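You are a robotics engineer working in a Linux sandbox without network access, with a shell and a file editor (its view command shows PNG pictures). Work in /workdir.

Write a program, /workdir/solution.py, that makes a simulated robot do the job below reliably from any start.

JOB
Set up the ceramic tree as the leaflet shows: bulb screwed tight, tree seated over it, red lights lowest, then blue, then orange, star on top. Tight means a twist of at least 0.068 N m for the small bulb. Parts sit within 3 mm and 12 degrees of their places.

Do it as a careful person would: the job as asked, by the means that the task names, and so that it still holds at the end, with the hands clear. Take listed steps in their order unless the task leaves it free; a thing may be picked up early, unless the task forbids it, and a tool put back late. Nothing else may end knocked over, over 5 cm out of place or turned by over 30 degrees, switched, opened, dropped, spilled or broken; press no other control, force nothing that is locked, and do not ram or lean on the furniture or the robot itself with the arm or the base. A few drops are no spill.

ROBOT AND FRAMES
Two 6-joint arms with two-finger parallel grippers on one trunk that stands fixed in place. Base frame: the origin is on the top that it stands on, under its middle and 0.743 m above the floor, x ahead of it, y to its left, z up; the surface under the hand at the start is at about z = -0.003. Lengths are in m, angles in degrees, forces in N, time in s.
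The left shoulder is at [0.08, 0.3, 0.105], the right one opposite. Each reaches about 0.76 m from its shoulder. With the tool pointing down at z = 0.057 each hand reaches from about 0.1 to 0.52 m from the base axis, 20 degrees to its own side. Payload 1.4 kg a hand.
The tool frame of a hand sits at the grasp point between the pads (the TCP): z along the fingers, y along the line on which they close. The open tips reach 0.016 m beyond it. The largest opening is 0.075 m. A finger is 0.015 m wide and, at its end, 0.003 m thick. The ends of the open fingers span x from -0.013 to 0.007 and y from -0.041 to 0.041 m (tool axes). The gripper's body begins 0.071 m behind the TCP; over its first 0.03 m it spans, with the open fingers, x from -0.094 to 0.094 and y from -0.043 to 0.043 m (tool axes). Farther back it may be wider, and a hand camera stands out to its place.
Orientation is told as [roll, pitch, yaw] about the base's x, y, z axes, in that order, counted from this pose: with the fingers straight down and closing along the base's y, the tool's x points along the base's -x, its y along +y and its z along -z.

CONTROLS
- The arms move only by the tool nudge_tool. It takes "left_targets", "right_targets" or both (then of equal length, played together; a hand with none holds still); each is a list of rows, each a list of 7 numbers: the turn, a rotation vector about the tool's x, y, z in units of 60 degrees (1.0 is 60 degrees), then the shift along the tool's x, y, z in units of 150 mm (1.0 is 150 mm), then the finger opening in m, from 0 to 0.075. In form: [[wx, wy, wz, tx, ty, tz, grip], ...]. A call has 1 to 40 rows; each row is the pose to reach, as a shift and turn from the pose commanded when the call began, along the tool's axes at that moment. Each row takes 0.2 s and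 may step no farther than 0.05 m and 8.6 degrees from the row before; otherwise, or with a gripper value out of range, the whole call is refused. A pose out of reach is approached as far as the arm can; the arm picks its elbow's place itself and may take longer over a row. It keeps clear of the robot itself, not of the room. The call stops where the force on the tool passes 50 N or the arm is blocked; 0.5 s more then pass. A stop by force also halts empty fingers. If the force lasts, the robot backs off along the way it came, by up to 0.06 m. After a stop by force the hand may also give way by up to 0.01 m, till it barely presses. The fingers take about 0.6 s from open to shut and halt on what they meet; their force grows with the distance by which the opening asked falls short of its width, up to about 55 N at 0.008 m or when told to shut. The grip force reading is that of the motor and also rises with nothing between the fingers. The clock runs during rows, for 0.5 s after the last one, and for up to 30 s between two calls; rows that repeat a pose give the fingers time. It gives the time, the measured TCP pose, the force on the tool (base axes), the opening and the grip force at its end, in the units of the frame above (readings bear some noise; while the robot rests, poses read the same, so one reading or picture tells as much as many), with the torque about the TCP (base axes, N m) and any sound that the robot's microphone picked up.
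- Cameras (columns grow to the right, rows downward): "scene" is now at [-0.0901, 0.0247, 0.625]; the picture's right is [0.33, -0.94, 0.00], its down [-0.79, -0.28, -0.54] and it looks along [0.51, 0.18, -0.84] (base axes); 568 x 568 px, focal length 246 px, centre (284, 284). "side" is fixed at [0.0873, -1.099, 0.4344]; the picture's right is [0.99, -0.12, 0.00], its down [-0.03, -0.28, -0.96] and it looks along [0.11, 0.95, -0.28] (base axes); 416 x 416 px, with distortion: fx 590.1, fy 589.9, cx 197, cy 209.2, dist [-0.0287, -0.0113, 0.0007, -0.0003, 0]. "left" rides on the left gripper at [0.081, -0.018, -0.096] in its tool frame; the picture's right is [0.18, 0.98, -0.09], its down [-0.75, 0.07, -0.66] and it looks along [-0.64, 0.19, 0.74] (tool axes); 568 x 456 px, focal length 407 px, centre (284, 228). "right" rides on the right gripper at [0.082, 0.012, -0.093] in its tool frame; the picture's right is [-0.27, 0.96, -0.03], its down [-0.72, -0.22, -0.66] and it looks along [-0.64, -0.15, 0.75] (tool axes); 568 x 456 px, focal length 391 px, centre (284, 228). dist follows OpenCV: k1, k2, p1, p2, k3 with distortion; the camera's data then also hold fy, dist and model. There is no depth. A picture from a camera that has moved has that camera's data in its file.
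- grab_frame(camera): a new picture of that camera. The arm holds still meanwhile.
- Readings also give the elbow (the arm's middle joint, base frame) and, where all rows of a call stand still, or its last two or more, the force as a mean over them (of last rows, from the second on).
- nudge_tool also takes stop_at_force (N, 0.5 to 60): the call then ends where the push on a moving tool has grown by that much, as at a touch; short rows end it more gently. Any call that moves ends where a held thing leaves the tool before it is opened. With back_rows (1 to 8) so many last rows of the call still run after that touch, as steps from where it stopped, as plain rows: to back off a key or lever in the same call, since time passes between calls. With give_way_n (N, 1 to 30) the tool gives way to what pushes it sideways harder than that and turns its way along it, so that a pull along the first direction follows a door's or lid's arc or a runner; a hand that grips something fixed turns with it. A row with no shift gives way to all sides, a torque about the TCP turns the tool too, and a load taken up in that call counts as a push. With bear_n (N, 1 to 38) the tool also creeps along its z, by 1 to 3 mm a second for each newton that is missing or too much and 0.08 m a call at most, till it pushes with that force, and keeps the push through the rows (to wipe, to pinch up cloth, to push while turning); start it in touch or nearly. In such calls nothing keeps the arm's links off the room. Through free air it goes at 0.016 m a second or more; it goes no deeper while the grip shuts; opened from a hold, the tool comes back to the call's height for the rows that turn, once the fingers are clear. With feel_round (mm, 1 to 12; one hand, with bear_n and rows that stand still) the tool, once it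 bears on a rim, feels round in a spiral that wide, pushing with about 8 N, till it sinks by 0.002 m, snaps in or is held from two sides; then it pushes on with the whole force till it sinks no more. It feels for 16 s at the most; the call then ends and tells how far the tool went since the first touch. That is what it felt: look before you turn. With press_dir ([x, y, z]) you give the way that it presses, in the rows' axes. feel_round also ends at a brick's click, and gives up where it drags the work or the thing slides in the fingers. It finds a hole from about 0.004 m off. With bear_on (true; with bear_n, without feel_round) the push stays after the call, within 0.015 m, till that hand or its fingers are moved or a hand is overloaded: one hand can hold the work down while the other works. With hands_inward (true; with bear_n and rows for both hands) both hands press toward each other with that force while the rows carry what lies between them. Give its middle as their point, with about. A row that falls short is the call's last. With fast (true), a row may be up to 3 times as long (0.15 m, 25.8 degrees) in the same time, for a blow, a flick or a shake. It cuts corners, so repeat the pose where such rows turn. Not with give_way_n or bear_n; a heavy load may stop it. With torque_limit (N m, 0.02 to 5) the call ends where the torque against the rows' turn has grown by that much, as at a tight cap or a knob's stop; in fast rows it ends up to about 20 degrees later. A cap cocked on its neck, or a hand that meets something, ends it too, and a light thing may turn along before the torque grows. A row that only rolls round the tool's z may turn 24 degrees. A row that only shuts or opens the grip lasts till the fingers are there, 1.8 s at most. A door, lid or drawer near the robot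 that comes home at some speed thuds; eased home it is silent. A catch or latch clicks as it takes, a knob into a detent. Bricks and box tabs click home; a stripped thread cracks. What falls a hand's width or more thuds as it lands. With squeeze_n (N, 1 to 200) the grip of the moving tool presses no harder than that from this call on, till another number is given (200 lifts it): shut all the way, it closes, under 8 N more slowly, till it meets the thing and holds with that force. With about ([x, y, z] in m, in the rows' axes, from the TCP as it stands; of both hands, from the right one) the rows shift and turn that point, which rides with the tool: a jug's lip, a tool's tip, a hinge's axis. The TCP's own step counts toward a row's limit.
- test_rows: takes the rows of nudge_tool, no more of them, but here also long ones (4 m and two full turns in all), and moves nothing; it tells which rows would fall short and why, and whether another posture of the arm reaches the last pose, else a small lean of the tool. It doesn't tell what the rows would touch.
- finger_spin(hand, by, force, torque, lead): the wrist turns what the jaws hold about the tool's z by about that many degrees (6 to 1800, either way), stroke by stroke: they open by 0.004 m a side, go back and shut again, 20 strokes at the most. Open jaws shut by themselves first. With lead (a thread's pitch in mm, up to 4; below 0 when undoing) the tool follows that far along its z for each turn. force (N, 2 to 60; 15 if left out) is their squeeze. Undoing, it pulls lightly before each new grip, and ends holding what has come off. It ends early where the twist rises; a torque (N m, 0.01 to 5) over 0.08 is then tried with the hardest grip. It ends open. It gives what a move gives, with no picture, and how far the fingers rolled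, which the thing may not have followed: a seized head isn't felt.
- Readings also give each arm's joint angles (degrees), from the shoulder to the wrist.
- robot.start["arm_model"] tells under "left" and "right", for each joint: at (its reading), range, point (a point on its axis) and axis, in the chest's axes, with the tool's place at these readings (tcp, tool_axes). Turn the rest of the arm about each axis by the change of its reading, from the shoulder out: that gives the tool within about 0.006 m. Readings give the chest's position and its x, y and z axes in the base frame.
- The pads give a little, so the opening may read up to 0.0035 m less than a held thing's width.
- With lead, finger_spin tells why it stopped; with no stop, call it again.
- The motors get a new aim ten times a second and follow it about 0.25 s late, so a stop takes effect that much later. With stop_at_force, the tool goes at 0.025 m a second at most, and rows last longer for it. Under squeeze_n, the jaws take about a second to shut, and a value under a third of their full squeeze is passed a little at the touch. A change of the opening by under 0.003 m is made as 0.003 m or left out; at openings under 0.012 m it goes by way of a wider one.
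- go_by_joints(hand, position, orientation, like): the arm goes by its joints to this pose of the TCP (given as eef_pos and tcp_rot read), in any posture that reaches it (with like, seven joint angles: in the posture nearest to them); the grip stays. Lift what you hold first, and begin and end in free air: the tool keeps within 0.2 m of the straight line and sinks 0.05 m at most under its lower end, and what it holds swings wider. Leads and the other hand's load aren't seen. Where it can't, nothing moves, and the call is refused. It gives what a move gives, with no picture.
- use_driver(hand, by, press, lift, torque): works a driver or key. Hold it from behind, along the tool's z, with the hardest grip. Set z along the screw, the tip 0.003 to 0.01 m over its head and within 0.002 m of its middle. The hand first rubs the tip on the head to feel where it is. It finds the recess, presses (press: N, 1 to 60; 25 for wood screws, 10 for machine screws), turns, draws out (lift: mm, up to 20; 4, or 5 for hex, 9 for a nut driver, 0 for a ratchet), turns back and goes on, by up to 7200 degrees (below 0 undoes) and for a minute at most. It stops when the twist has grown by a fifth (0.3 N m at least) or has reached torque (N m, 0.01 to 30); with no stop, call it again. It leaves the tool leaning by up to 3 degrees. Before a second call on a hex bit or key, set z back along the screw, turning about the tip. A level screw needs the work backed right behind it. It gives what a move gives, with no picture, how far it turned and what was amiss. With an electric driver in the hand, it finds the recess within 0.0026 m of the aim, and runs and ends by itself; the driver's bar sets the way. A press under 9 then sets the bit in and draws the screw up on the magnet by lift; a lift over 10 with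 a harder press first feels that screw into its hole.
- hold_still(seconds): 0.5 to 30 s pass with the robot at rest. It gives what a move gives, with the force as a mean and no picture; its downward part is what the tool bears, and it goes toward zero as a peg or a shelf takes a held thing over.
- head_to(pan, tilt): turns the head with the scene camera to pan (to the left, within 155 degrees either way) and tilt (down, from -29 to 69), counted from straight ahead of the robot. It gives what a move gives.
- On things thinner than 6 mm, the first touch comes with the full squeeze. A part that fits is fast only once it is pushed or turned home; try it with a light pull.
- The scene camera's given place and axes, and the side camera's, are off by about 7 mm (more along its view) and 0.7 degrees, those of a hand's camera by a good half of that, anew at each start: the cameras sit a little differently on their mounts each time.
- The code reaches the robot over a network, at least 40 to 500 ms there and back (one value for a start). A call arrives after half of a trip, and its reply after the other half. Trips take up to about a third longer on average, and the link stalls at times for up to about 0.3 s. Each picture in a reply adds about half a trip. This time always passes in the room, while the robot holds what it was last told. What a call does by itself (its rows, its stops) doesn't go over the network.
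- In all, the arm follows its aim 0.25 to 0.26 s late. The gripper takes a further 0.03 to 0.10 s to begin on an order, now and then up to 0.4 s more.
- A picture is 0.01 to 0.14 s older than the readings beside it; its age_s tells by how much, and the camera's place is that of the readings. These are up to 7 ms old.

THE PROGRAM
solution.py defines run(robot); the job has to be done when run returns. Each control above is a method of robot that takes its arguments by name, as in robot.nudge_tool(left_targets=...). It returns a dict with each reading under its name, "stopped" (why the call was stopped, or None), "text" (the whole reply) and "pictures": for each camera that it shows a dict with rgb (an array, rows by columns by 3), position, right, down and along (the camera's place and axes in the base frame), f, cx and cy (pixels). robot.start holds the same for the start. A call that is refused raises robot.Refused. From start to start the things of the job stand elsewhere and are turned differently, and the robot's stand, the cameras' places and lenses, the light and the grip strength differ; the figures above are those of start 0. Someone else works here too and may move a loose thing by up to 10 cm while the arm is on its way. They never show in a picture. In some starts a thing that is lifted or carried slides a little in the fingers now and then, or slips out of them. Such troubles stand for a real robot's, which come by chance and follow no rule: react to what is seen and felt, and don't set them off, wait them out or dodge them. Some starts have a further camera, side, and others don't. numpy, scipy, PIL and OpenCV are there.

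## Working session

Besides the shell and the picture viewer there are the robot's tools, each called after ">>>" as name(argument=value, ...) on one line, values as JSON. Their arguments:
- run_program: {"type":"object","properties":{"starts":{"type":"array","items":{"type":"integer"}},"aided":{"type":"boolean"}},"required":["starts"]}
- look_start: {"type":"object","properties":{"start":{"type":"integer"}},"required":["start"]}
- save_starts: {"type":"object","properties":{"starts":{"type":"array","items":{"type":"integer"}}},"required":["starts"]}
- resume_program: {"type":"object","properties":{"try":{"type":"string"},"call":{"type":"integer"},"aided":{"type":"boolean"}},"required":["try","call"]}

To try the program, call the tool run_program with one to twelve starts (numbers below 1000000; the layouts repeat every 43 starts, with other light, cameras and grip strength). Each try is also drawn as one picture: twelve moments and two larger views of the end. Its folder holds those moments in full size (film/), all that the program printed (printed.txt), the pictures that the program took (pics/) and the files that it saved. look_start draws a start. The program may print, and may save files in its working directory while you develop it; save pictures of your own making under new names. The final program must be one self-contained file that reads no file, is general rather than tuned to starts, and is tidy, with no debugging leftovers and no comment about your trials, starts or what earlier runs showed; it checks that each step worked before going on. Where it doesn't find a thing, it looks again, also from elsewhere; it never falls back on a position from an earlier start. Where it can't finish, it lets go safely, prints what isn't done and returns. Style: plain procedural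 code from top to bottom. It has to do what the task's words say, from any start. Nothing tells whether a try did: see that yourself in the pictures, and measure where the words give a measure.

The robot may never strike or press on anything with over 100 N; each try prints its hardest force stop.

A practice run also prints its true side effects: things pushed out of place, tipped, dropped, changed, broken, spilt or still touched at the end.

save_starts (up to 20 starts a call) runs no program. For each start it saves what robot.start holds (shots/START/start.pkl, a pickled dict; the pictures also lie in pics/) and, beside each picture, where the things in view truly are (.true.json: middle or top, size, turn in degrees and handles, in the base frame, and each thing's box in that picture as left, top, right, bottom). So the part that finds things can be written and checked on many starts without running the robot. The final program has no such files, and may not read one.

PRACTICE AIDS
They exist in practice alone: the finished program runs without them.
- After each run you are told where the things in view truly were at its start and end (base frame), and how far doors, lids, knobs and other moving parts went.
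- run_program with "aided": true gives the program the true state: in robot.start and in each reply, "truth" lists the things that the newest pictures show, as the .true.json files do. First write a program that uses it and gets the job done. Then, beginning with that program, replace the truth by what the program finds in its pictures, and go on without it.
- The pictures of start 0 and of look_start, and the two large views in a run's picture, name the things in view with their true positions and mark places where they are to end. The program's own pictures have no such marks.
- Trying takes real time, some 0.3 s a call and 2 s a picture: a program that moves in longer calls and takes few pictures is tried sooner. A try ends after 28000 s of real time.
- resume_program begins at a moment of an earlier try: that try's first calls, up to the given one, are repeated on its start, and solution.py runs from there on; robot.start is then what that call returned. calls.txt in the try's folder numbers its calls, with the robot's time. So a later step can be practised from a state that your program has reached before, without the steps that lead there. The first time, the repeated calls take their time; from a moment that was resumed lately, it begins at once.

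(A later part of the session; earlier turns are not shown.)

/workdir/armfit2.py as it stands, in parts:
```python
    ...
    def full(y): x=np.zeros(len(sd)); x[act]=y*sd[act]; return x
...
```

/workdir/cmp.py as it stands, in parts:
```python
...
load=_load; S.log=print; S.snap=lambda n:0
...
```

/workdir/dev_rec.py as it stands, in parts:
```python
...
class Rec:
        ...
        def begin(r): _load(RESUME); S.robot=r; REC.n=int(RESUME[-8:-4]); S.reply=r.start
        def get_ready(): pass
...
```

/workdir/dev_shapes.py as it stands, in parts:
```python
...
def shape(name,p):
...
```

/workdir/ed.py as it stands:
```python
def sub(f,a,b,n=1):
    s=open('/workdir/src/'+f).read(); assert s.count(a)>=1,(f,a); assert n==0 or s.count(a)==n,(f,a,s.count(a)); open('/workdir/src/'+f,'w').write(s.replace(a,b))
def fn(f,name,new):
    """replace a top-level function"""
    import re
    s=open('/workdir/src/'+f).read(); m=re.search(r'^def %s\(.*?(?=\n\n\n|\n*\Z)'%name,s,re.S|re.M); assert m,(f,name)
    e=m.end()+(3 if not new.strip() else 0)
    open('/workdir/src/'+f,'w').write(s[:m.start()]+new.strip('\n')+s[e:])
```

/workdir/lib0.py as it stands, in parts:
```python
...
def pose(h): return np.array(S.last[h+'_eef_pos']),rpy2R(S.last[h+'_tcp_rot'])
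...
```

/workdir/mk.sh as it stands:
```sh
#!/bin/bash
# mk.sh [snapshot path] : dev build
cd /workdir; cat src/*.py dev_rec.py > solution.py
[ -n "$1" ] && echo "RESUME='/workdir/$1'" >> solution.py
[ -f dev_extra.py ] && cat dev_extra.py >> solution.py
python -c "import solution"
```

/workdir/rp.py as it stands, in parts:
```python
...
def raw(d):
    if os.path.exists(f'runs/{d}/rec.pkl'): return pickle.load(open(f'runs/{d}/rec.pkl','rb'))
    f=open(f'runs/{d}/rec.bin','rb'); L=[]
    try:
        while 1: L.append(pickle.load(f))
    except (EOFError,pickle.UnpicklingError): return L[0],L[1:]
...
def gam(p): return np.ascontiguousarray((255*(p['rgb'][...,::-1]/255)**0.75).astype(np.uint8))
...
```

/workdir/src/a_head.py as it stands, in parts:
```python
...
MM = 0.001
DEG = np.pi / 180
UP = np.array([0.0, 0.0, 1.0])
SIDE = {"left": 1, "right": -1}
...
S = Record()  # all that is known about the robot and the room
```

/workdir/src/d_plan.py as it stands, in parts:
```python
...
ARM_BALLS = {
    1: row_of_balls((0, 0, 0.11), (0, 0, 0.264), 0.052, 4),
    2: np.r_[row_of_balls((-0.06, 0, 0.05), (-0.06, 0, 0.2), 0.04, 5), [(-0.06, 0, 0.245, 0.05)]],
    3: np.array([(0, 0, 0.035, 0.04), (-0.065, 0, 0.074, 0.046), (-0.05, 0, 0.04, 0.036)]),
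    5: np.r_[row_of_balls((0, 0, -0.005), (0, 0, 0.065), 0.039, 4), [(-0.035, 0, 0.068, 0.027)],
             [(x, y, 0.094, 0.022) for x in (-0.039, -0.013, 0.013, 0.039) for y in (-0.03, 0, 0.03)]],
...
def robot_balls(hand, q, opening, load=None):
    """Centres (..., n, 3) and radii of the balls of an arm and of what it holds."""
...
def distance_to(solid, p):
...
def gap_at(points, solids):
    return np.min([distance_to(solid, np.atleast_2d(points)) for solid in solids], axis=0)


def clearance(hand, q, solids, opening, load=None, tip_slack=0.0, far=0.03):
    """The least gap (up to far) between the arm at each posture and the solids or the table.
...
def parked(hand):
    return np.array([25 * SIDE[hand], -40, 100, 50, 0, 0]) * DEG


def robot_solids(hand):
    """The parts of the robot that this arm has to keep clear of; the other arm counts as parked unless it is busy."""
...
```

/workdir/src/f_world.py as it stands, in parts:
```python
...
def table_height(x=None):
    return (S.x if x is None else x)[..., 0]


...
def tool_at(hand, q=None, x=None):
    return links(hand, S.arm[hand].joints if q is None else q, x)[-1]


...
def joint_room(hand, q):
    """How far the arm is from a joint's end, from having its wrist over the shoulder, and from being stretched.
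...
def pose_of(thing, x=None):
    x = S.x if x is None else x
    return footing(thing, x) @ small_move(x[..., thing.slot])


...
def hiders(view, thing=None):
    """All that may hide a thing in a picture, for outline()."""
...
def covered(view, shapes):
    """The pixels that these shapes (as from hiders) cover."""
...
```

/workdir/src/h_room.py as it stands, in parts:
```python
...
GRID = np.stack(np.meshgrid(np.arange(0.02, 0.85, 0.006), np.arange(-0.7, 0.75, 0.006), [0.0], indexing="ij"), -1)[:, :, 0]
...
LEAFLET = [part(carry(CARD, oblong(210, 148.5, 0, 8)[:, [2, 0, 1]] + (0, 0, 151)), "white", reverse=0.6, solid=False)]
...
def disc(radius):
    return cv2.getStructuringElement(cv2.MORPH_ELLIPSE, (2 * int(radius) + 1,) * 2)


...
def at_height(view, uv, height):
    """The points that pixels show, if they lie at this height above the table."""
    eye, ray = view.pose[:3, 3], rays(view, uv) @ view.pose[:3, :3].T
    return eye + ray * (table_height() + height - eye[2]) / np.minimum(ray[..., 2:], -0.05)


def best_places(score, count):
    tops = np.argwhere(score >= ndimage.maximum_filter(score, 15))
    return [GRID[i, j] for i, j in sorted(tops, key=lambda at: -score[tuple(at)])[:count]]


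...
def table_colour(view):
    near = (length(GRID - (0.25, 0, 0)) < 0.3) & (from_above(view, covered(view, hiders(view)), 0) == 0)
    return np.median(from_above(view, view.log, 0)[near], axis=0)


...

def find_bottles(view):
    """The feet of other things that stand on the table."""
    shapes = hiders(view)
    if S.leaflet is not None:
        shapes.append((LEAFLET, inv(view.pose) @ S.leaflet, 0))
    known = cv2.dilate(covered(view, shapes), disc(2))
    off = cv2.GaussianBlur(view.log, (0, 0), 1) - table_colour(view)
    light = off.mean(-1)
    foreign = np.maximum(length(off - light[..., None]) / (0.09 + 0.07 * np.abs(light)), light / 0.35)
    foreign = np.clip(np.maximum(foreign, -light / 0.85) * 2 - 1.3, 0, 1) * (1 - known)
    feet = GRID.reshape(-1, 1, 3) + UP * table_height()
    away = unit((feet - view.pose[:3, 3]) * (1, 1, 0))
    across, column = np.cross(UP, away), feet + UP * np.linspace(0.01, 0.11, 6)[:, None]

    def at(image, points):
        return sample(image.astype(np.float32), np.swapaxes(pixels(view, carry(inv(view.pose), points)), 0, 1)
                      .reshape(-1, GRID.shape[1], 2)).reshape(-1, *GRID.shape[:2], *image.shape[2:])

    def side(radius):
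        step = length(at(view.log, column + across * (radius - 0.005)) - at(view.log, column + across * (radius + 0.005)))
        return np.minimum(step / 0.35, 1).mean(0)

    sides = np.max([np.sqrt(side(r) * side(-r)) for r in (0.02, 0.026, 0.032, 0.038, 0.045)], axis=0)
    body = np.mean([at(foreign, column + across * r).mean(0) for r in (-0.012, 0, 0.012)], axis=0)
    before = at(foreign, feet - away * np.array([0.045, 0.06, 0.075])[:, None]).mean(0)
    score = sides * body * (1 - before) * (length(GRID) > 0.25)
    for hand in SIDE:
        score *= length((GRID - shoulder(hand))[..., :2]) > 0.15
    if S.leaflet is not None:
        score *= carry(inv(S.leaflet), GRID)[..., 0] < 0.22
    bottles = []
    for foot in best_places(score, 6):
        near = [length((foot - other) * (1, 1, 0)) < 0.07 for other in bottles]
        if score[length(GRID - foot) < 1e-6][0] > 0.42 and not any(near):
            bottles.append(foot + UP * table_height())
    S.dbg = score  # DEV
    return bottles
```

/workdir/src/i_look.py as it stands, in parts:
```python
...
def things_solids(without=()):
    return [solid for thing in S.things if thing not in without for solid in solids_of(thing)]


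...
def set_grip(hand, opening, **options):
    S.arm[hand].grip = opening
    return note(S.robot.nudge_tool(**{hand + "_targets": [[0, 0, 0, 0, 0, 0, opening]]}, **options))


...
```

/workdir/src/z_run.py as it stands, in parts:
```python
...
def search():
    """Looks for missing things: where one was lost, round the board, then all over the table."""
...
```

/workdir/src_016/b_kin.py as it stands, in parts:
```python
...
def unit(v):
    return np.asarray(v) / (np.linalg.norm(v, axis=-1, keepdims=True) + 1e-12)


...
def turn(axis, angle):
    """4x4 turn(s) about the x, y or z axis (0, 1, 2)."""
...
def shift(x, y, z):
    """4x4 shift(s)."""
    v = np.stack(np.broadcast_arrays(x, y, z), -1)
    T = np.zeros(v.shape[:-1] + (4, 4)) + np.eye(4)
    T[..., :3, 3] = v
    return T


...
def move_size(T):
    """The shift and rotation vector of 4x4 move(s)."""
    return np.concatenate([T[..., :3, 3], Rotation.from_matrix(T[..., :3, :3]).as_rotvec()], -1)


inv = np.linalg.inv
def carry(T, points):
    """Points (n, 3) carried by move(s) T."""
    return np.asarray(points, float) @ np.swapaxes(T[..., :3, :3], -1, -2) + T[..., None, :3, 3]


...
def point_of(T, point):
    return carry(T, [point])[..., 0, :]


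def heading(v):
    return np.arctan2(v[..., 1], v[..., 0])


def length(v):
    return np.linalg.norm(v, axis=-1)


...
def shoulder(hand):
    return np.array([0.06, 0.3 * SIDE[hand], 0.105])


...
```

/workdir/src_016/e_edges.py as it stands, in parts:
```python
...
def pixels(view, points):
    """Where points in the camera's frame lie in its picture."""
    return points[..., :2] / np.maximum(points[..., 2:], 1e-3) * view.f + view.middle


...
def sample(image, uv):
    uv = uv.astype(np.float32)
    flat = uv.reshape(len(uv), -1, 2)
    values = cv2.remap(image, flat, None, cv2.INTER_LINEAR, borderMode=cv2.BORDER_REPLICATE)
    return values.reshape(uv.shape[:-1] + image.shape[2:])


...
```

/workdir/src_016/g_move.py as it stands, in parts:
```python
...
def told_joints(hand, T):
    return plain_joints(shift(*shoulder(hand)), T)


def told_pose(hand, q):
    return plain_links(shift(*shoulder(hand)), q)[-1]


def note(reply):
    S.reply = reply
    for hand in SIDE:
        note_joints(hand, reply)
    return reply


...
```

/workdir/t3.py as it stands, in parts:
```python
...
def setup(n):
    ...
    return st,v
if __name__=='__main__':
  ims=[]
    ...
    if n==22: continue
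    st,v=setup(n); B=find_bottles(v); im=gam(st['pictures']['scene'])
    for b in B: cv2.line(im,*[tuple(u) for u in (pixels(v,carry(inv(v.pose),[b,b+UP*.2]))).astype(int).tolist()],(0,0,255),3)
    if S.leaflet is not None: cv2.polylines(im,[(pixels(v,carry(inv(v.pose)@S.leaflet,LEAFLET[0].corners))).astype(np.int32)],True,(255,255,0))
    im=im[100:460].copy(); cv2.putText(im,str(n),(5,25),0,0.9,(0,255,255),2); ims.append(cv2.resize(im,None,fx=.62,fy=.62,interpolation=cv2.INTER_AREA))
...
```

View /workdir/view/a.png

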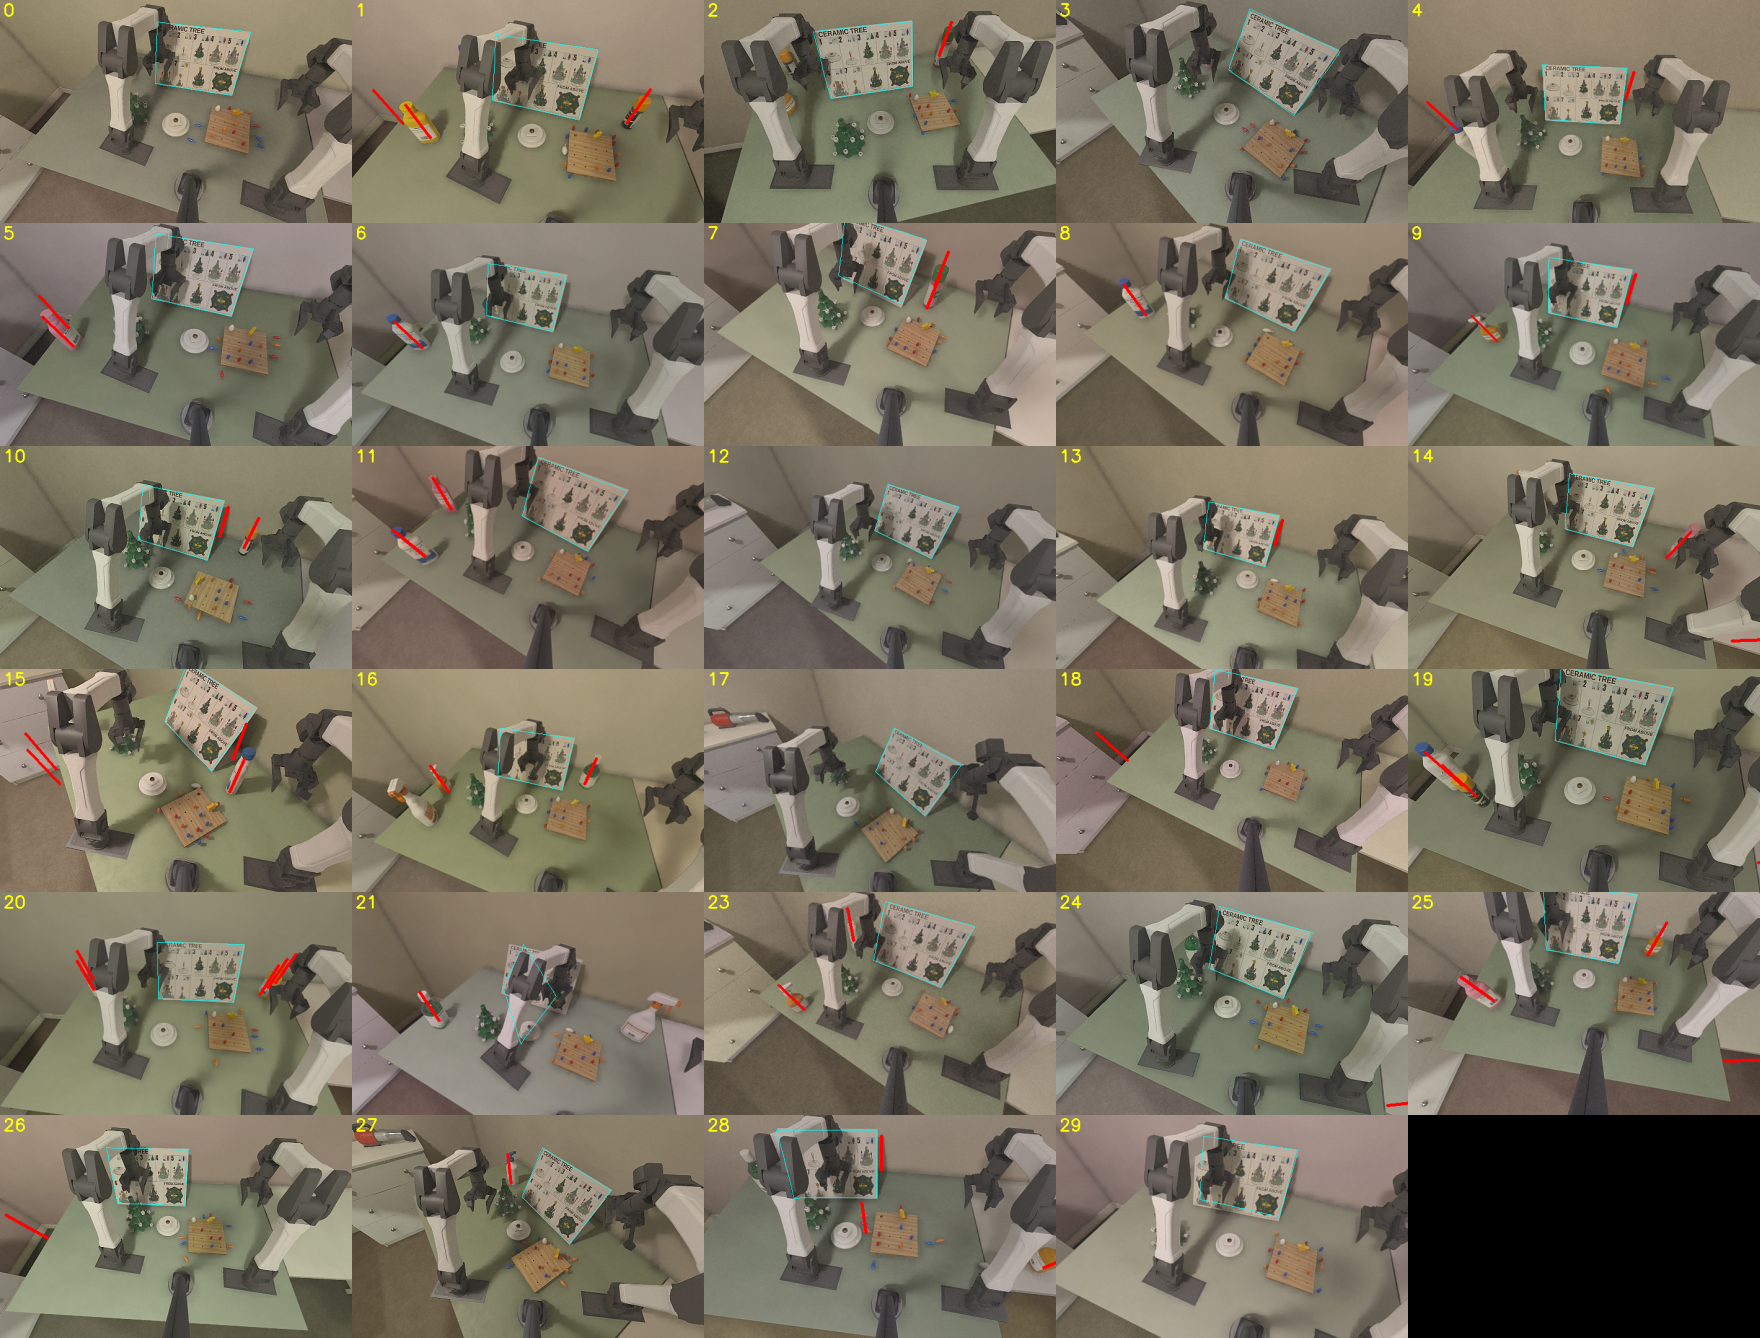

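```bash
cd /workdir && cp -r src src_018 && cat > e1.py <<'E'
from ed import *
fn('h_room.py','find_bottles','''
def find_bottles(view):
    """Adds the feet of other things that stand on the table to those known."""
    shapes = hiders(view)
    if S.leaflet is not None:
        shapes.append((LEAFLET, inv(view.pose) @ S.leaflet, 0))
    foreign = 1 - cv2.dilate(covered(view, shapes), disc(2))
    for ground in (table_colour(view), np.log(cv2.medianBlur(np.uint8(view.rgb), 91) + 14.0)):
        off = cv2.GaussianBlur(view.log, (0, 0), 1) - ground
        light = off.mean(-1)
        tint = length(off - light[..., None]) / (0.08 + 0.07 * np.abs(light))
        foreign = np.minimum(foreign, np.clip(np.max([tint, light / 0.27, -light / 0.8], axis=0) * 2 - 1.3, 0, 1))
    feet = GRID.reshape(-1, 1, 3) + UP * table_height()
    away = unit((feet - view.pose[:3, 3]) * (1, 1, 0))
    across, column = np.cross(UP, away), feet + UP * np.linspace(0.01, 0.11, 6)[:, None]

    def at(image, points):
        uv = np.swapaxes(pixels(view, carry(inv(view.pose), points)), 0, 1).reshape(-1, GRID.shape[1], 2)
        return sample(image.astype(np.float32), uv).reshape(-1, *GRID.shape[:2], *image.shape[2:])

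    def side(radius):
        inner, outer = (at(view.log, column + across * (radius + step)) for step in (-0.006, 0.006))
        return np.minimum(length(inner - outer) / 0.35, 1).mean(0)

    sides = np.max([np.sqrt(side(r) * side(-r)) for r in (0.02, 0.027, 0.034, 0.042, 0.05)], axis=0)
    body = np.mean([at(foreign, column + across * r).mean(0) for r in (-0.012, 0, 0.012)], axis=0)
    before = at(foreign, feet - away * np.array([0.045, 0.06, 0.075])[:, None]).mean(0)
    score = sides * body * (1 - before) * (length(GRID) > 0.25)
    score *= gap_at(feet[:, 0], things_solids()).reshape(score.shape) > 0.08
    for hand in SIDE:
        score *= length((GRID - shoulder(hand))[..., :2]) > 0.13
    if S.leaflet is not None:
        score *= carry(inv(S.leaflet), GRID)[..., 0] < 0.2
    for foot in best_places(score, 6):
        near = [length((foot - other)[:2]) < 0.04 for other in S.bottles]
        S.dbg.append((foot, score[length(GRID - foot) < 1e-6][0]))  # DEV
        if score[length(GRID - foot) < 1e-6][0] > 0.3 and not any(near):
            S.bottles.append(foot + UP * table_height())
''')
E
python e1.py && python - <<'E'
s=open('/workdir/t3.py').read()
s=s.replace("B=find_bottles(v);","S.dbg=[]; find_bottles(v); B=S.bottles;").replace("    if S.leaflet is not None: cv2.poly","    for b,c in S.dbg:\n        if c>0.17: cv2.putText(im,'%d'%(c*100),tuple((pixels(v,point_of(inv(v.pose),b))+(-10,22)).astype(int).tolist()),0,0.7,(0,255,255),2)\n    if 0: cv2.poly")
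open('/workdir/t3.py','w').write(s)
E
time python t3.py
```

```text
real	0m10.406s
user	0m13.153s
sys	0m0.729s
```

View /workdir/view/a.png

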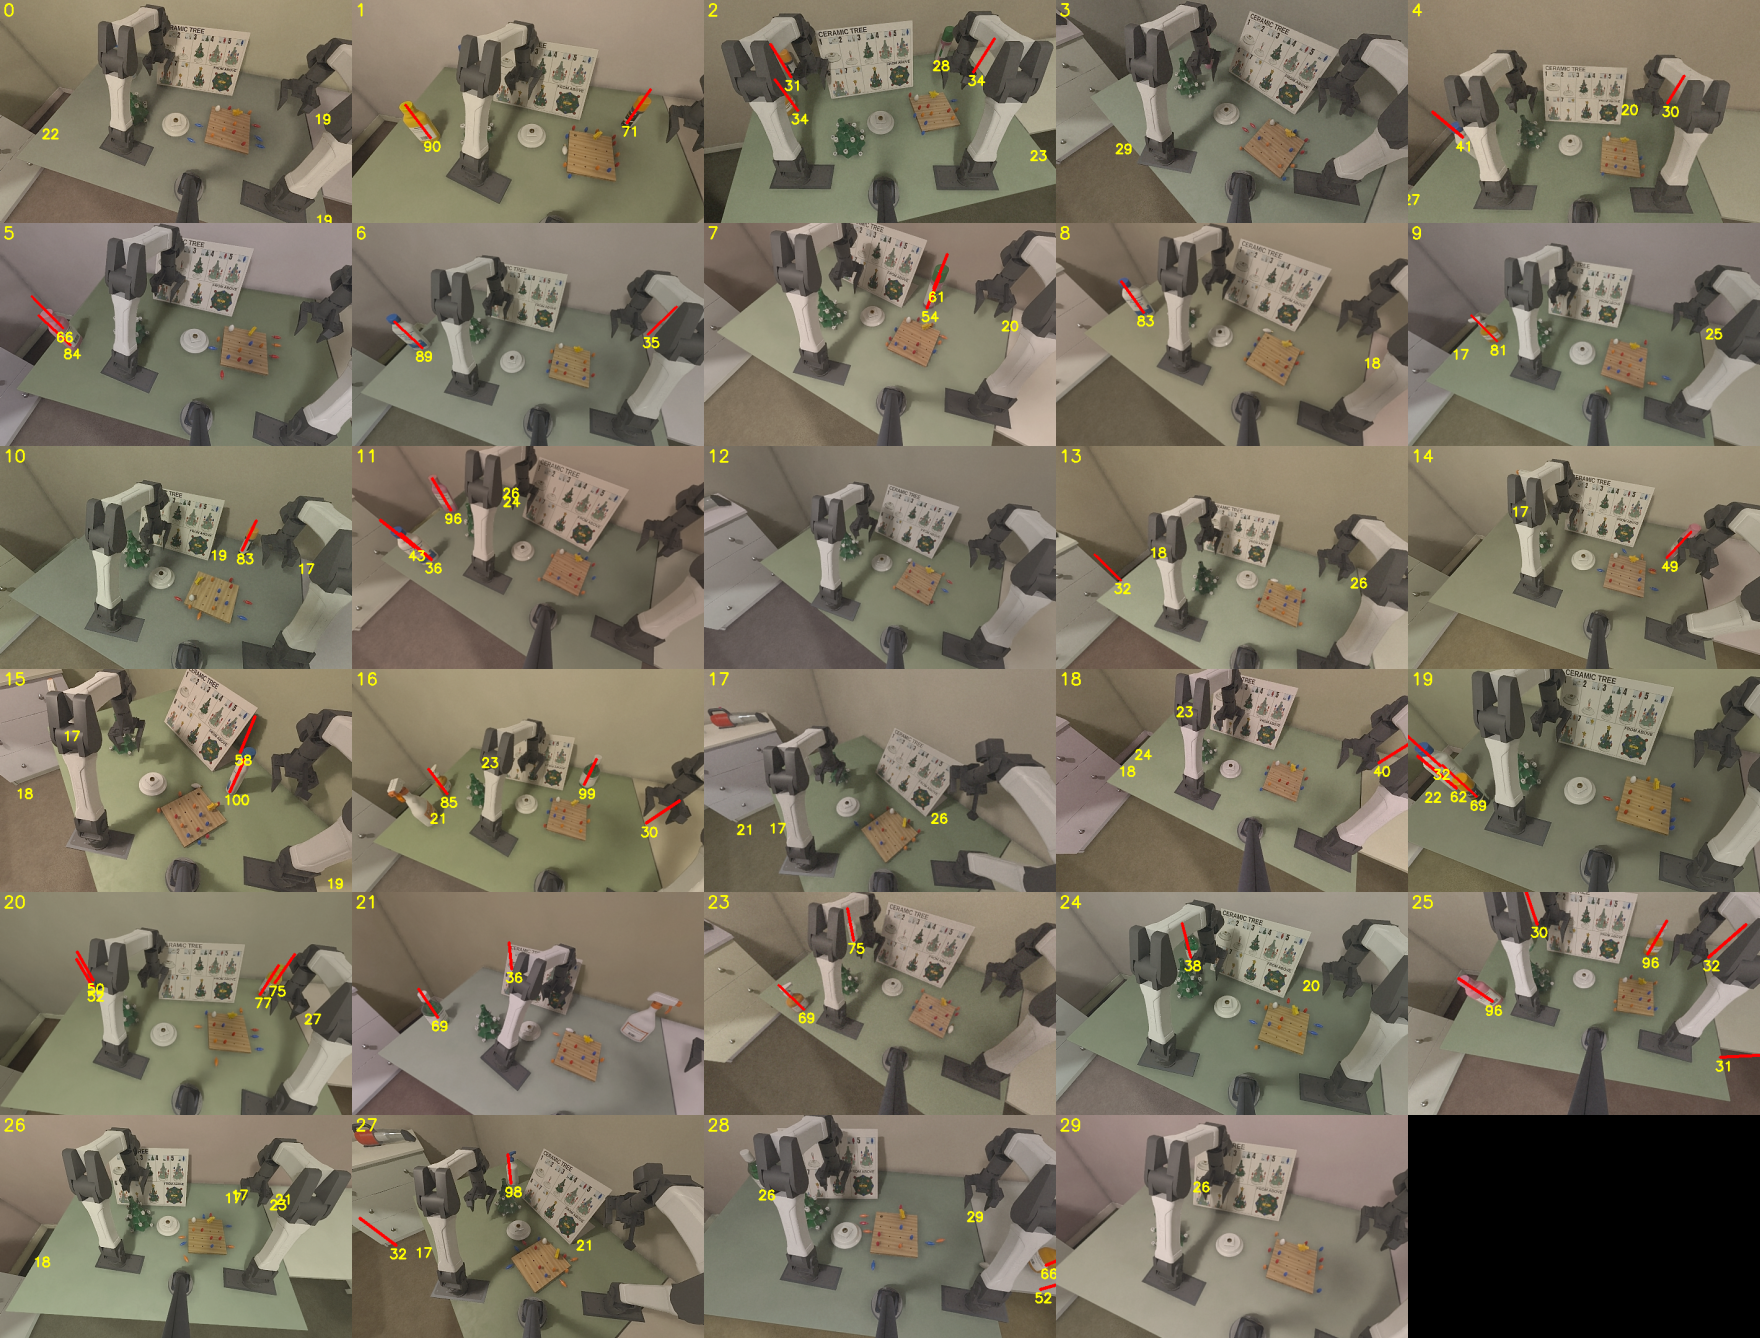

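```bash
cd /workdir && cat > t4.py <<'E'
exec(open('t3.py').read().split("if __name__")[0])
import inspect as I, lib
src=open('src/h_room.py').read(); src=src[src.index('def find_bottles'):].replace('    for foot in best_places(score, 6):','    S.L=dict(locals())\n    for foot in best_places(score, 6):'); exec(src,vars(lib))
rows=[]
for n in (16,21,11):
    st,v=setup(n); S.dbg=[]; lib.find_bottles(v); L=S.L; im=gam(st['pictures']['scene'])
    g=lambda a:cv2.cvtColor((np.clip(a,0,1)*255).astype(np.uint8),cv2.COLOR_GRAY2BGR)
    top=lambda a:cv2.resize(g(a[::-1,::-1]),(420,240))
    rows.append(np.hstack([im[190:430],g(L['foreign'])[190:430],top(L['sides']),top(L['body']*(1-L['before']))]))
cv2.imwrite('view/a.png',np.vstack(rows))
E
python t4.py
```

```text
(no output)
```

View /workdir/view/a.png

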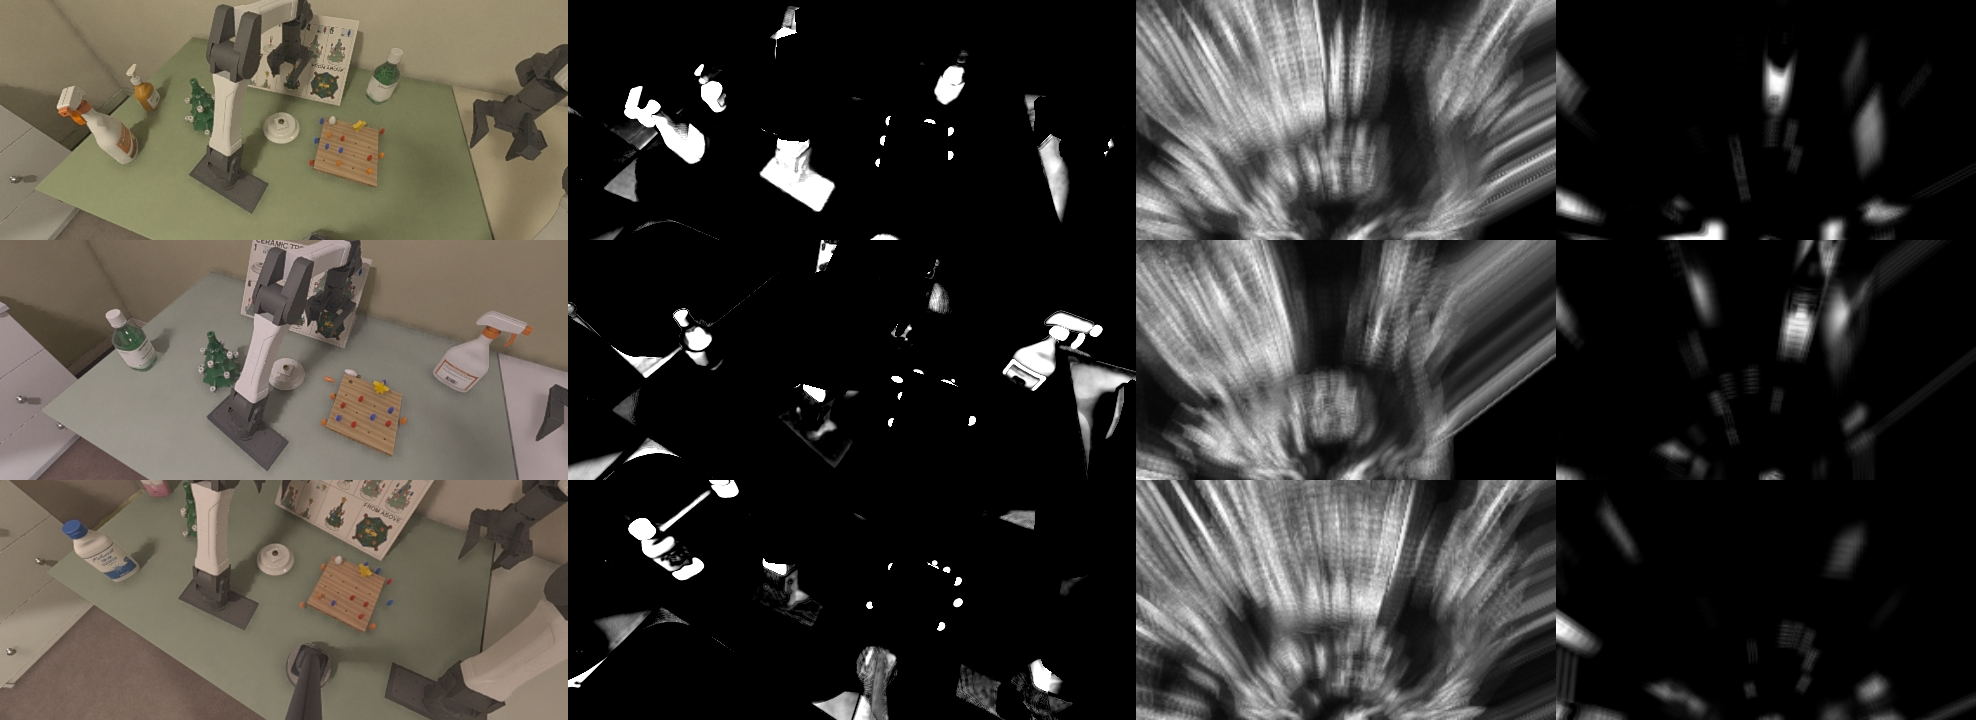

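```bash
cd /workdir && cat >> t4.py <<'E'
for n in (16,21):
    st,v=setup(n); S.dbg=[]; lib.find_bottles(v); L=S.L; a=L['body']*(1-L['before'])*L['sides']*(length(GRID)>.45); i=np.unravel_index(a.argmax(),a.shape)
    print(n,GRID[i],a[i],L['score'][i],[pose_of(t)[:2,3] for t in S.things],S.leaflet[:2,3],heading(S.leaflet[:,0])/DEG)
E
python t4.py
```

```text
16 [ 0.57 -0.02  0.  ] 0.9947348 0.9947348 [array([0.28, 0.24]), array([0.2 , 0.49]), array([0.3 , 0.02])] [0.42 0.3 ] 10.834736936858063
21 [ 0.54 -0.08  0.  ] 0.80912733 0.0 [array([-5.,  0.]), array([0.15, 0.49]), array([0.29, 0.07])] [0.29 0.47] -35.17167164220323
```

```bash
cd /workdir && cat >> t4.py <<'E'
st,v=setup(16); S.dbg=[]; lib.find_bottles(v); L=S.L; a=L['body']*(1-L['before'])*(GRID[...,1]>.55)*(GRID[...,0]<.2); i=np.unravel_index(a.argmax(),a.shape); print(GRID[i],a[i],L['sides'][i],L['score'][i],S.dbg, at_height(v,np.array([128,345.]),0))
E
python t4.py | tail -1
```

```text
[0.13 0.71 0.  ] 0.9745004 0.871814 0.84958315 [(array([ 0.57, -0.02,  0.  ]), np.float32(0.9947348)), (array([0.12, 0.69, 0.  ]), np.float32(0.8574762)), (array([ 0.46, -0.35,  0.  ]), np.float32(0.30665836)), (array([0.54, 0.72, 0.  ]), np.float32(0.23425595)), (array([ 0.13, -0.41,  0.  ]), np.float32(0.23212346)), (array([0.02, 0.65, 0.  ]), np.float32(0.2187728))] [-0.03  0.62 -0.  ]
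```

```bash
cd /workdir && cat > t2.py <<'E'
from rp import *
load('runs/018_start28/snap_0172.pkl')
st,L=raw('018_start28')
hand='right'
for i in (165,166,168,169,177,178,181):
    n,k,o=L[i]
    if n=='grab_frame': continue
    note(o); q=S.arm[hand].joints
    c,r=robot_balls(hand,q[None],.024)
    own=len(ARM_BALLS[1]) + len(ARM_BALLS[2]) + len(ARM_BALLS[3])
    up=c[0,:1]+(c[0,1:2]-c[0,:1])*np.arange(-2,3)[:,None]; tr=np.r_[up,[shoulder(hand)-UP*.065]]
    d=length(c[0,own:,None]-tr)-r[own:,None]-.052; a,b=np.unravel_index(d.argmin(),d.shape)
    print(i+1,n,'reach' in o['text'],q/DEG,tool_at(hand)[:3,3]/MM,'self',d.min()/MM,'ball',a,point_of(inv(tool_at(hand)),c[0,own+a])/MM,'trunk',b,[round(float((distance_to(s,c[0,4:])-r[4:]).min()/MM)) for s in robot_solids(hand)[:6]])
print(L[166][2]['text'][:600])
E
python t2.py
```

```text
167 nudge_tool True [ 72.4  -21.9  151.12  53.09  20.82 -83.1 ] [ 193.97 -196.28   27.06] self 31.612336311359893 ball 10 [-57.   30.  -72.3] trunk 0 [57, 65, 295, 309, 280, 16]
170 nudge_tool True [ 72.27 -21.86 151.14  52.69  20.81 -83.09] [ 194.4  -195.37   26.85] self 32.52071017870105 ball 10 [-57.   30.  -72.3] trunk 0 [57, 66, 295, 309, 280, 16]
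179 nudge_tool True [ 55.33 -29.62 153.91  55.32  20.88 -89.19] [ 211.86 -248.24   31.67] self 15.696310021708424 ball 10 [-57.   30.  -72.3] trunk 0 [113, 128, 313, 362, 329, 18]
182 nudge_tool True [ 55.28 -29.1  154.16  54.5   20.92 -89.29] [ 212.59 -247.58   29.95] self 17.146501817380386 ball 10 [-57.   30.  -72.3] trunk 0 [112, 128, 312, 361, 328, 17]
time: 434.3
left_eef_pos: [0.2796, 0.403, 0.3586]
left_tcp_rot: [0.3, -70.2, 25.0]
left_force: [-0.4, 1.2, 1.4]
left_ft_torque: [-0.05, 0.01, -0.04]
left_gripper_width: 0.0751
left_gripper_force: 0.1
left_joint angles: [-24.9, -40.2, 0.0, 100.1, 49.9, 90.4, 0.0]
left_elbow: [-0.076, 0.2371, 0.3071]
right_eef_pos: [0.1962, -0.2012, 0.0279]
right_tcp_rot: [-0.2, 21.0, 155.9]
right_force: [0.0, 0.3, 1.7]
right_ft_torque: [-0.03, 0.07, -0.02]
right_gripper_width: 0.0224
right_gripper_force: 13.3
right_joint angles: [72.4, -21.9, 0.0, 151.1, 53.1, 110.8, -83.1]
right_elbow: [0.036, -0.3751, 0.3499]
```

```bash
cd /workdir && cat > t5.py <<'E'
from rp import *
load('runs/018_start28/snap_0012.pkl')
for h in SIDE:
    a=S.arm[h]
    for k in ('offset','drift','gain','sag','hang','play','foot'): S.x[getattr(a,k)]=0
R=np.random.default_rng(1); out=[]
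while len(out)<420:
    hand=['left','right'][len(out)%2]; sh=shoulder(hand)*(1,1,0); which=len(out)//2%3
    tgt=np.array([.03,0,0]) if which==2 else sh+(0,R.uniform(-.09,.09),0)
    a=R.uniform(-80,80)*DEG; d=np.array([np.cos(a),np.sin(a),0])
    z=R.choice([R.uniform(.012,.04),R.uniform(.04,.2)],p=[.7,.3])
    Rm=turn(2,R.uniform(0,7))@turn(1,R.uniform(0,50)*DEG)@turn(2,R.uniform(0,7))@turn(1,np.pi)
    T=shift(*(tgt+UP*z+d*np.arange(.3,.03,-.004)[:,None]).T)@Rm; q=told_joints(hand,T)
    ok=joint_room(hand,q)>1*DEG
    g=clearance(hand,np.nan_to_num(q),robot_solids(hand)[:6],.024,tip_slack=.1,far=.1); S.x[0]=-1
    i=np.flatnonzero((g<.055))
    if not len(i) or i[0]==0: continue
    i=i[0]; j=i
    while j<len(T) and ok[j] and j<i+36 and g[j]>-.02: j+=1
    if j-i<5 or g[j-1]>.012: continue
    c,r=robot_balls(hand,q[i],.024)
    if (c[:,2]-r).min()<-.004: continue
    way=told_pose(hand,np.linspace(parked(hand),q[i],4)[1:-1])
    out.append((hand,np.r_[way,T[i:j]]))
pickle.dump(out,open('/workdir/probe.pkl','wb'))
E
python t5.py && cat > dev_extra.py <<'E'
def _run(robot):
    begin(robot); get_ready(); res=[]
    for h in SIDE: set_grip(h,.024)
    for hand,T in pickle.load(open('/workdir/probe.pkl','rb')):
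        rows=move_size(inv(S.arm[hand].aim)@T); rows=np.c_[rows[:,3:]/(60*DEG),rows[:,:3]/.15,np.full(len(rows),.024)]
        try: res.append(robot.r.test_rows(**{hand+'_targets':rows.tolist()})['text'])
        except robot.Refused as e: res.append('REF '+str(e))
    pickle.dump(res,open('probe_out.pkl','wb'))
E
./mk.sh
```

```text
(no output)
```

>>> run_program(starts=[28], aided=true)

```text
start 28: the program ran to its end; ended at 80 s after 434 calls; force stops 0; side effects: none; picture: runs/019_start28/film.png
truly, at the start (base frame, m): tree base middle [0.244, 0.214, 0.02], turned 162.0 degrees; ceramic tree middle [0.311, 0.396, 0.098], turned 86.0 degrees; peg light middle [0.215, 0.07, 0.023], turned -118.0 degrees; peg light middle [0.437, -0.002, 0.004], turned 93.0 degrees; peg light middle [0.317, 0.153, 0.004], turned -173.0 degrees; peg light middle [0.261, 0.073, 0.023], turned -23.0 degrees; peg light middle [0.266, -0.145, 0.004], turned -2.0 degrees; peg light middle [0.269, -0.063, 0.023], turned 74.0 degrees; peg light middle [0.13, 0.073, 0.004], turned -85.0 degrees; peg light middle [0.312, -0.015, 0.023], turned -103.0 degrees; peg light middle [0.288, -0.188, 0.004], turned -157.0 degrees; peg light middle [0.277, 0.127, 0.004], turned -174.0 degrees; peg light middle [0.358, 0.161, 0.004], turned -167.0 degrees; peg light middle [0.221, -0.02, 0.023], turned -16.0 degrees; star middle [0.367, -0.011, 0.036], turned 23.0 degrees; small bulb middle [0.203, -0.362, 0.008], turned 17.0 degrees
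truly, at the end (base frame, m): tree base middle [0.244, 0.214, 0.02], turned 162.0 degrees; ceramic tree middle [0.311, 0.396, 0.098], turned 86.0 degrees; peg light middle [0.215, 0.07, 0.023], turned -118.0 degrees; peg light middle [0.437, -0.002, 0.004], turned 93.0 degrees; peg light middle [0.317, 0.153, 0.004], turned -173.0 degrees; peg light middle [0.261, 0.073, 0.023], turned -23.0 degrees; peg light middle [0.266, -0.145, 0.004], turned -2.0 degrees; peg light middle [0.269, -0.063, 0.023], turned 74.0 degrees; peg light middle [0.13, 0.073, 0.004], turned -85.0 degrees; peg light middle [0.312, -0.015, 0.023], turned -103.0 degrees; peg light middle [0.288, -0.188, 0.004], turned -157.0 degrees; peg light middle [0.277, 0.127, 0.004], turned -174.0 degrees; peg light middle [0.358, 0.161, 0.004], turned -167.0 degrees; peg light middle [0.221, -0.02, 0.023], turned -16.0 degrees; star middle [0.367, -0.011, 0.036], turned 23.0 degrees; small bulb middle [0.203, -0.362, 0.008], turned 17.0 degrees
```

```bash
cd /workdir && rm dev_extra.py; cat > t6.py <<'E'
from rp import *
import re,collections
res=pickle.load(open('runs/019_start28/probe_out.pkl','rb')); P=pickle.load(open('probe.pkl','rb'))
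for t in res[:4]: print(t[:500]); print()
print(collections.Counter(re.sub(r'[\d.]+','#',t)[:70] for t in res).most_common(8))
E
python t6.py
```

```text
every row is in reach

every row is in reach

left hand would fall short: row 20, 21, 22, 23, 24 (row 20: the arm would meet the robot's body; short by 0.004 m and 0.0 degrees; no clear posture reaches the last pose from here)

every row is in reach

[('every row is in reach', 222), ('left hand would fall short: row #, #, # (row #: the arm would meet the', 19), ('right hand would fall short: row #, #, # (row #: the arm would meet th', 19), ('right hand would fall short: row #, # (row #: the arm would meet the r', 16), ('left hand would fall short: row #, # (row #: the arm would meet the ro', 14), ('right hand would fall short: row #, #, #, #, #, #, #, #, #, #, #, #, #', 12), ('right hand would fall short: row # (row #: the arm would meet the robo', 12), ('left hand would fall short: row #, #, #, # (row #: the arm would meet ', 11)]
```

```bash
cd /workdir && cat > t6.py <<'E'
from rp import *
import re,collections
load('runs/018_start28/snap_0012.pkl')
for h in SIDE:
    a=S.arm[h]
    for k in ('offset','drift','gain','sag','hang','play','foot'): S.x[getattr(a,k)]=0
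res=pickle.load(open('runs/019_start28/probe_out.pkl','rb')); P=pickle.load(open('probe.pkl','rb'))
grp=np.array(['up']*4+['fore']*6+['wrist']*3+['body']*17+['fing']*50+['cam']*5)
def parts(hand,T):
    q=told_joints(hand,T); c,r=robot_balls(hand,q,.024); assert len(r)==len(grp)
    up=c[:1]+(c[1:2]-c[:1])*np.arange(-2,3)[:,None]; tr=np.r_[up,[shoulder(hand)-UP*.065]]
    d=length(c[:,None]-tr)-r[:,None]-.052; d[:13]=1; so=robot_solids(hand)
    D={'upper':d[:,1:5].min(1),'sh':d[:,0],'foot':d[:,5],'trunk':distance_to(so[0],c)-r,'mast':distance_to(so[1],c)-r,'plate':distance_to(so[4+(hand=='right')],c)-r}
    return {k:(v.min()/MM,grp[v.argmin()]) for k,v in D.items()},c,r
B=collections.defaultdict(list); F=collections.defaultdict(list); W=[]
for (hand,T),t in zip(P,res):
    m=re.search(r'\(row (\d+): the arm would meet',t)
    if m and int(m[1])>2: p=parts(hand,T[int(m[1])-1])[0]; k=min(p,key=lambda k:p[k][0]); B[k,p[k][1]].append(round(p[k][0])); W.append((p,int(m[1]),T[int(m[1])-1],hand))
    elif 'every' in t: p=parts(hand,T[-1])[0]; k=min(p,key=lambda k:p[k][0]); F[k,p[k][1]].append(round(p[k][0]))
    else: print(t[:200])
for k in sorted(set(B)|set(F)): print(k[0],k[1],'blocked at',sorted(B[k])[::-1][:22],len(B[k]),'free',sorted(F[k])[:3],len(F[k]))
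for p,row,T,hand in sorted(W,key=lambda w:-min(v[0] for v in w[0].values()))[:14]: print(row,{k:(round(v[0]),str(v[1])) for k,v in p.items() if v[0]<60},(T[:3,3]-shoulder(hand)*(1,1,0))/MM)
E
python t6.py
```

```text
right hand would fall short: row 3, 4, 5, 6, 7, 8, 9, 10, 11, 12, 13, 14, 15, 16, 17, 18, 19, 20, 21 (row 3: joint 4 at its end (1 is at the shoulder); short by 0.093 m and 185.0 degrees; another post
right hand would fall short: row 3, 4, 5, 6, 7, 8, 9, 10, 11, 12, 13, 14, 15, 16, 17, 18, 19, 20, 21, 22, 23, 24, 25, 26, 27, 28, 29 (row 3: joint 6 at its end (1 is at the shoulder); short by 0.093 m
right hand would fall short: row 3, 4, 5, 6, 7, 8, 9, 10, 11, 12, 13, 14, 15, 16, 17, 18, 19, 20, 21, 22 (row 3: joint 4, 6 at its end (1 is at the shoulder); short by 0.13 m and 144.0 degrees; anothe
right hand would fall short: row 3, 4, 5, 6, 7, 8, 9, 10, 11, 12, 13, 14, 15, 16, 17, 18, 19, 20, 21, 22 (row 3: joint 6 at its end (1 is at the shoulder); short by 0.112 m and 157.0 degrees; another 
left hand would fall short: row 3, 4, 5, 6, 7, 8, 9, 10, 11, 12, 13, 14, 15, 16, 17, 18 (row 3: joint 6 at its end (1 is at the shoulder); short by 0.053 m and 99.0 degrees; another posture of the arm
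right hand would fall short: row 3, 4, 5, 6, 7, 8, 9, 10, 11, 12, 13, 14, 15, 16, 17, 18, 19, 20, 21, 22, 23, 24, 25 (row 3: joint 6 at its end (1 is at the shoulder); short by 0.094 m and 146.0 degre
right hand would fall short: row 3, 4, 5, 6, 7, 8, 9, 10, 11, 12, 13, 14, 15, 16, 17, 18, 19, 20, 21 (row 3: joint 6 at its end (1 is at the shoulder); short by 0.123 m and 136.0 degrees; another post
left hand would fall short: row 3, 4, 5, 6, 7, 8, 9, 10, 11, 12, 13, 14, 15, 16, 17, 18, 19, 20, 21, 22 (row 3: joint 6 at its end (1 is at the shoulder); short by 0.07 m and 105.0 degrees; another po
left hand would fall short: row 3 (row 3: joint 4 at its end (1 is at the shoulder); short by 0.14 m and 192.0 degrees; another posture of the arm reaches the last pose)
right hand would fall short: row 3, 4, 5, 6, 7, 8, 9, 10, 11, 12, 13, 14, 15, 16, 17, 18, 19, 20, 21, 22, 23, 24, 25, 26 (row 3: joint 4 at its end (1 is at the shoulder); short by 0.15 m and 149.0 de
left hand would fall short: row 3 (row 3: joint 4 at its end (1 is at the shoulder); short by 0.187 m and 193.0 degrees; another posture of the arm reaches the last pose)
right hand would fall short: row 3, 4, 5, 6, 7, 8, 9, 10, 11, 12, 13, 14, 15, 16, 17, 18, 19, 20, 21, 22 (row 3: joint 6 at its end (1 is at the shoulder); short by 0.087 m and 128.0 degrees; another 
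left hand would fall short: row 3, 4, 5, 6, 7, 8, 9, 10, 11, 12, 13, 14, 15, 16, 17, 18, 19, 20, 21 (row 3: joint 6 at its end (1 is at the shoulder); short by 0.139 m and 131.0 degrees; another postu
left hand would fall short: row 3, 4, 5, 6, 7, 8, 9, 10, 11, 12, 13, 14, 15, 16, 17, 18, 19, 20, 21, 22 (row 3: joint 4 at its end (1 is at the shoulder); short by 0.154 m and 161.0 degrees; another p
foot cam blocked at [13, -4] 2 free [-18, -13] 2
foot fing blocked at [-9] 1 free [] 0
mast body blocked at [] 0 free [-19, -18, -17] 7
mast cam blocked at [] 0 free [-20, -19, -19] 20
mast fing blocked at [] 0 free [-16, -2, -2] 5
mast fore blocked at [] 0 free [-18] 1
mast wrist blocked at [] 0 free [-18, -15] 2
plate cam blocked at [13, 5, 5, -6] 4 free [] 0
plate fing blocked at [14, 11, 11, 10, 10, 10, 9, 8, 8, 7, 7, 7, 5, 4, 4, 2, 2, 2, 2, 1, 1, 0] 34 free [8] 1
sh body blocked at [52, 19, 17, 9, 5, 4, 3, 3, 1, -1, -1, -2, -2, -2, -4, -4, -4, -4, -4, -5, -6, -6] 97 free [-10, -6, 4] 4
sh cam blocked at [1, -5, -6, -6, -6, -8, -9, -10, -11, -11, -11, -11, -12, -12, -13, -13, -14, -15, -15, -15, -16, -17] 28 free [-20, -20, -20] 30
sh fing blocked at [-5, -8, -8, -10, -10, -12, -12] 7 free [0, 5, 5] 4
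trunk body blocked at [] 0 free [-20, -20, -20] 22
trunk cam blocked at [] 0 free [-20, -20, -19] 18
trunk fing blocked at [] 0 free [-20, -20, -20] 53
upper cam blocked at [9, -2, -4, -4, -8, -8, -11, -12, -19, -19, -20] 11 free [-20, -20, -20] 53
3 {'upper': (57, 'body'), 'sh': (52, 'body')} [146.94 -75.63  18.4 ]
16 {'upper': (55, 'body'), 'sh': (19, 'body'), 'foot': (40, 'body'), 'plate': (22, 'fing')} [  33.7  -157.93   15.96]
26 {'upper': (22, 'cam'), 'sh': (17, 'body'), 'foot': (35, 'fing'), 'plate': (28, 'fing')} [ 59.01 -87.08  61.5 ]
20 {'upper': (44, 'body'), 'sh': (15, 'body'), 'foot': (39, 'body'), 'trunk': (58, 'body'), 'plate': (14, 'fing')} [  76.08 -128.09   23.84]
35 {'upper': (46, 'body'), 'sh': (14, 'body'), 'foot': (13, 'cam'), 'plate': (18, 'fing')} [ 29.65 141.57  23.9 ]
20 {'sh': (27, 'cam'), 'foot': (31, 'cam'), 'plate': (13, 'cam')} [  63.58 -216.53   29.14]
24 {'upper': (30, 'body'), 'sh': (22, 'body'), 'foot': (20, 'fing'), 'plate': (11, 'fing')} [ 62.9  -68.02  33.93]
18 {'upper': (34, 'cam'), 'sh': (11, 'body'), 'foot': (38, 'body'), 'plate': (11, 'fing')} [ 42.66 129.67  45.24]
17 {'upper': (38, 'body'), 'sh': (30, 'body'), 'foot': (33, 'fing'), 'plate': (10, 'fing')} [55.95 90.87 38.6 ]
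15 {'upper': (53, 'body'), 'sh': (16, 'body'), 'foot': (45, 'body'), 'plate': (10, 'fing')} [  41.55 -131.19   24.02]
18 {'upper': (43, 'cam'), 'sh': (27, 'body'), 'foot': (39, 'body'), 'plate': (10, 'fing')} [ 77.91 126.22  18.13]
21 {'upper': (30, 'body'), 'sh': (9, 'body'), 'foot': (39, 'fing'), 'plate': (14, 'fing')} [87.79 74.72 41.15]
26 {'upper': (9, 'cam'), 'sh': (44, 'cam'), 'foot': (53, 'fing'), 'plate': (13, 'fing')} [ 32.93 120.77  49.67]
24 {'upper': (29, 'body'), 'sh': (19, 'body'), 'foot': (21, 'fing'), 'plate': (9, 'fing')} [ 65.35 -66.35  31.08]
```

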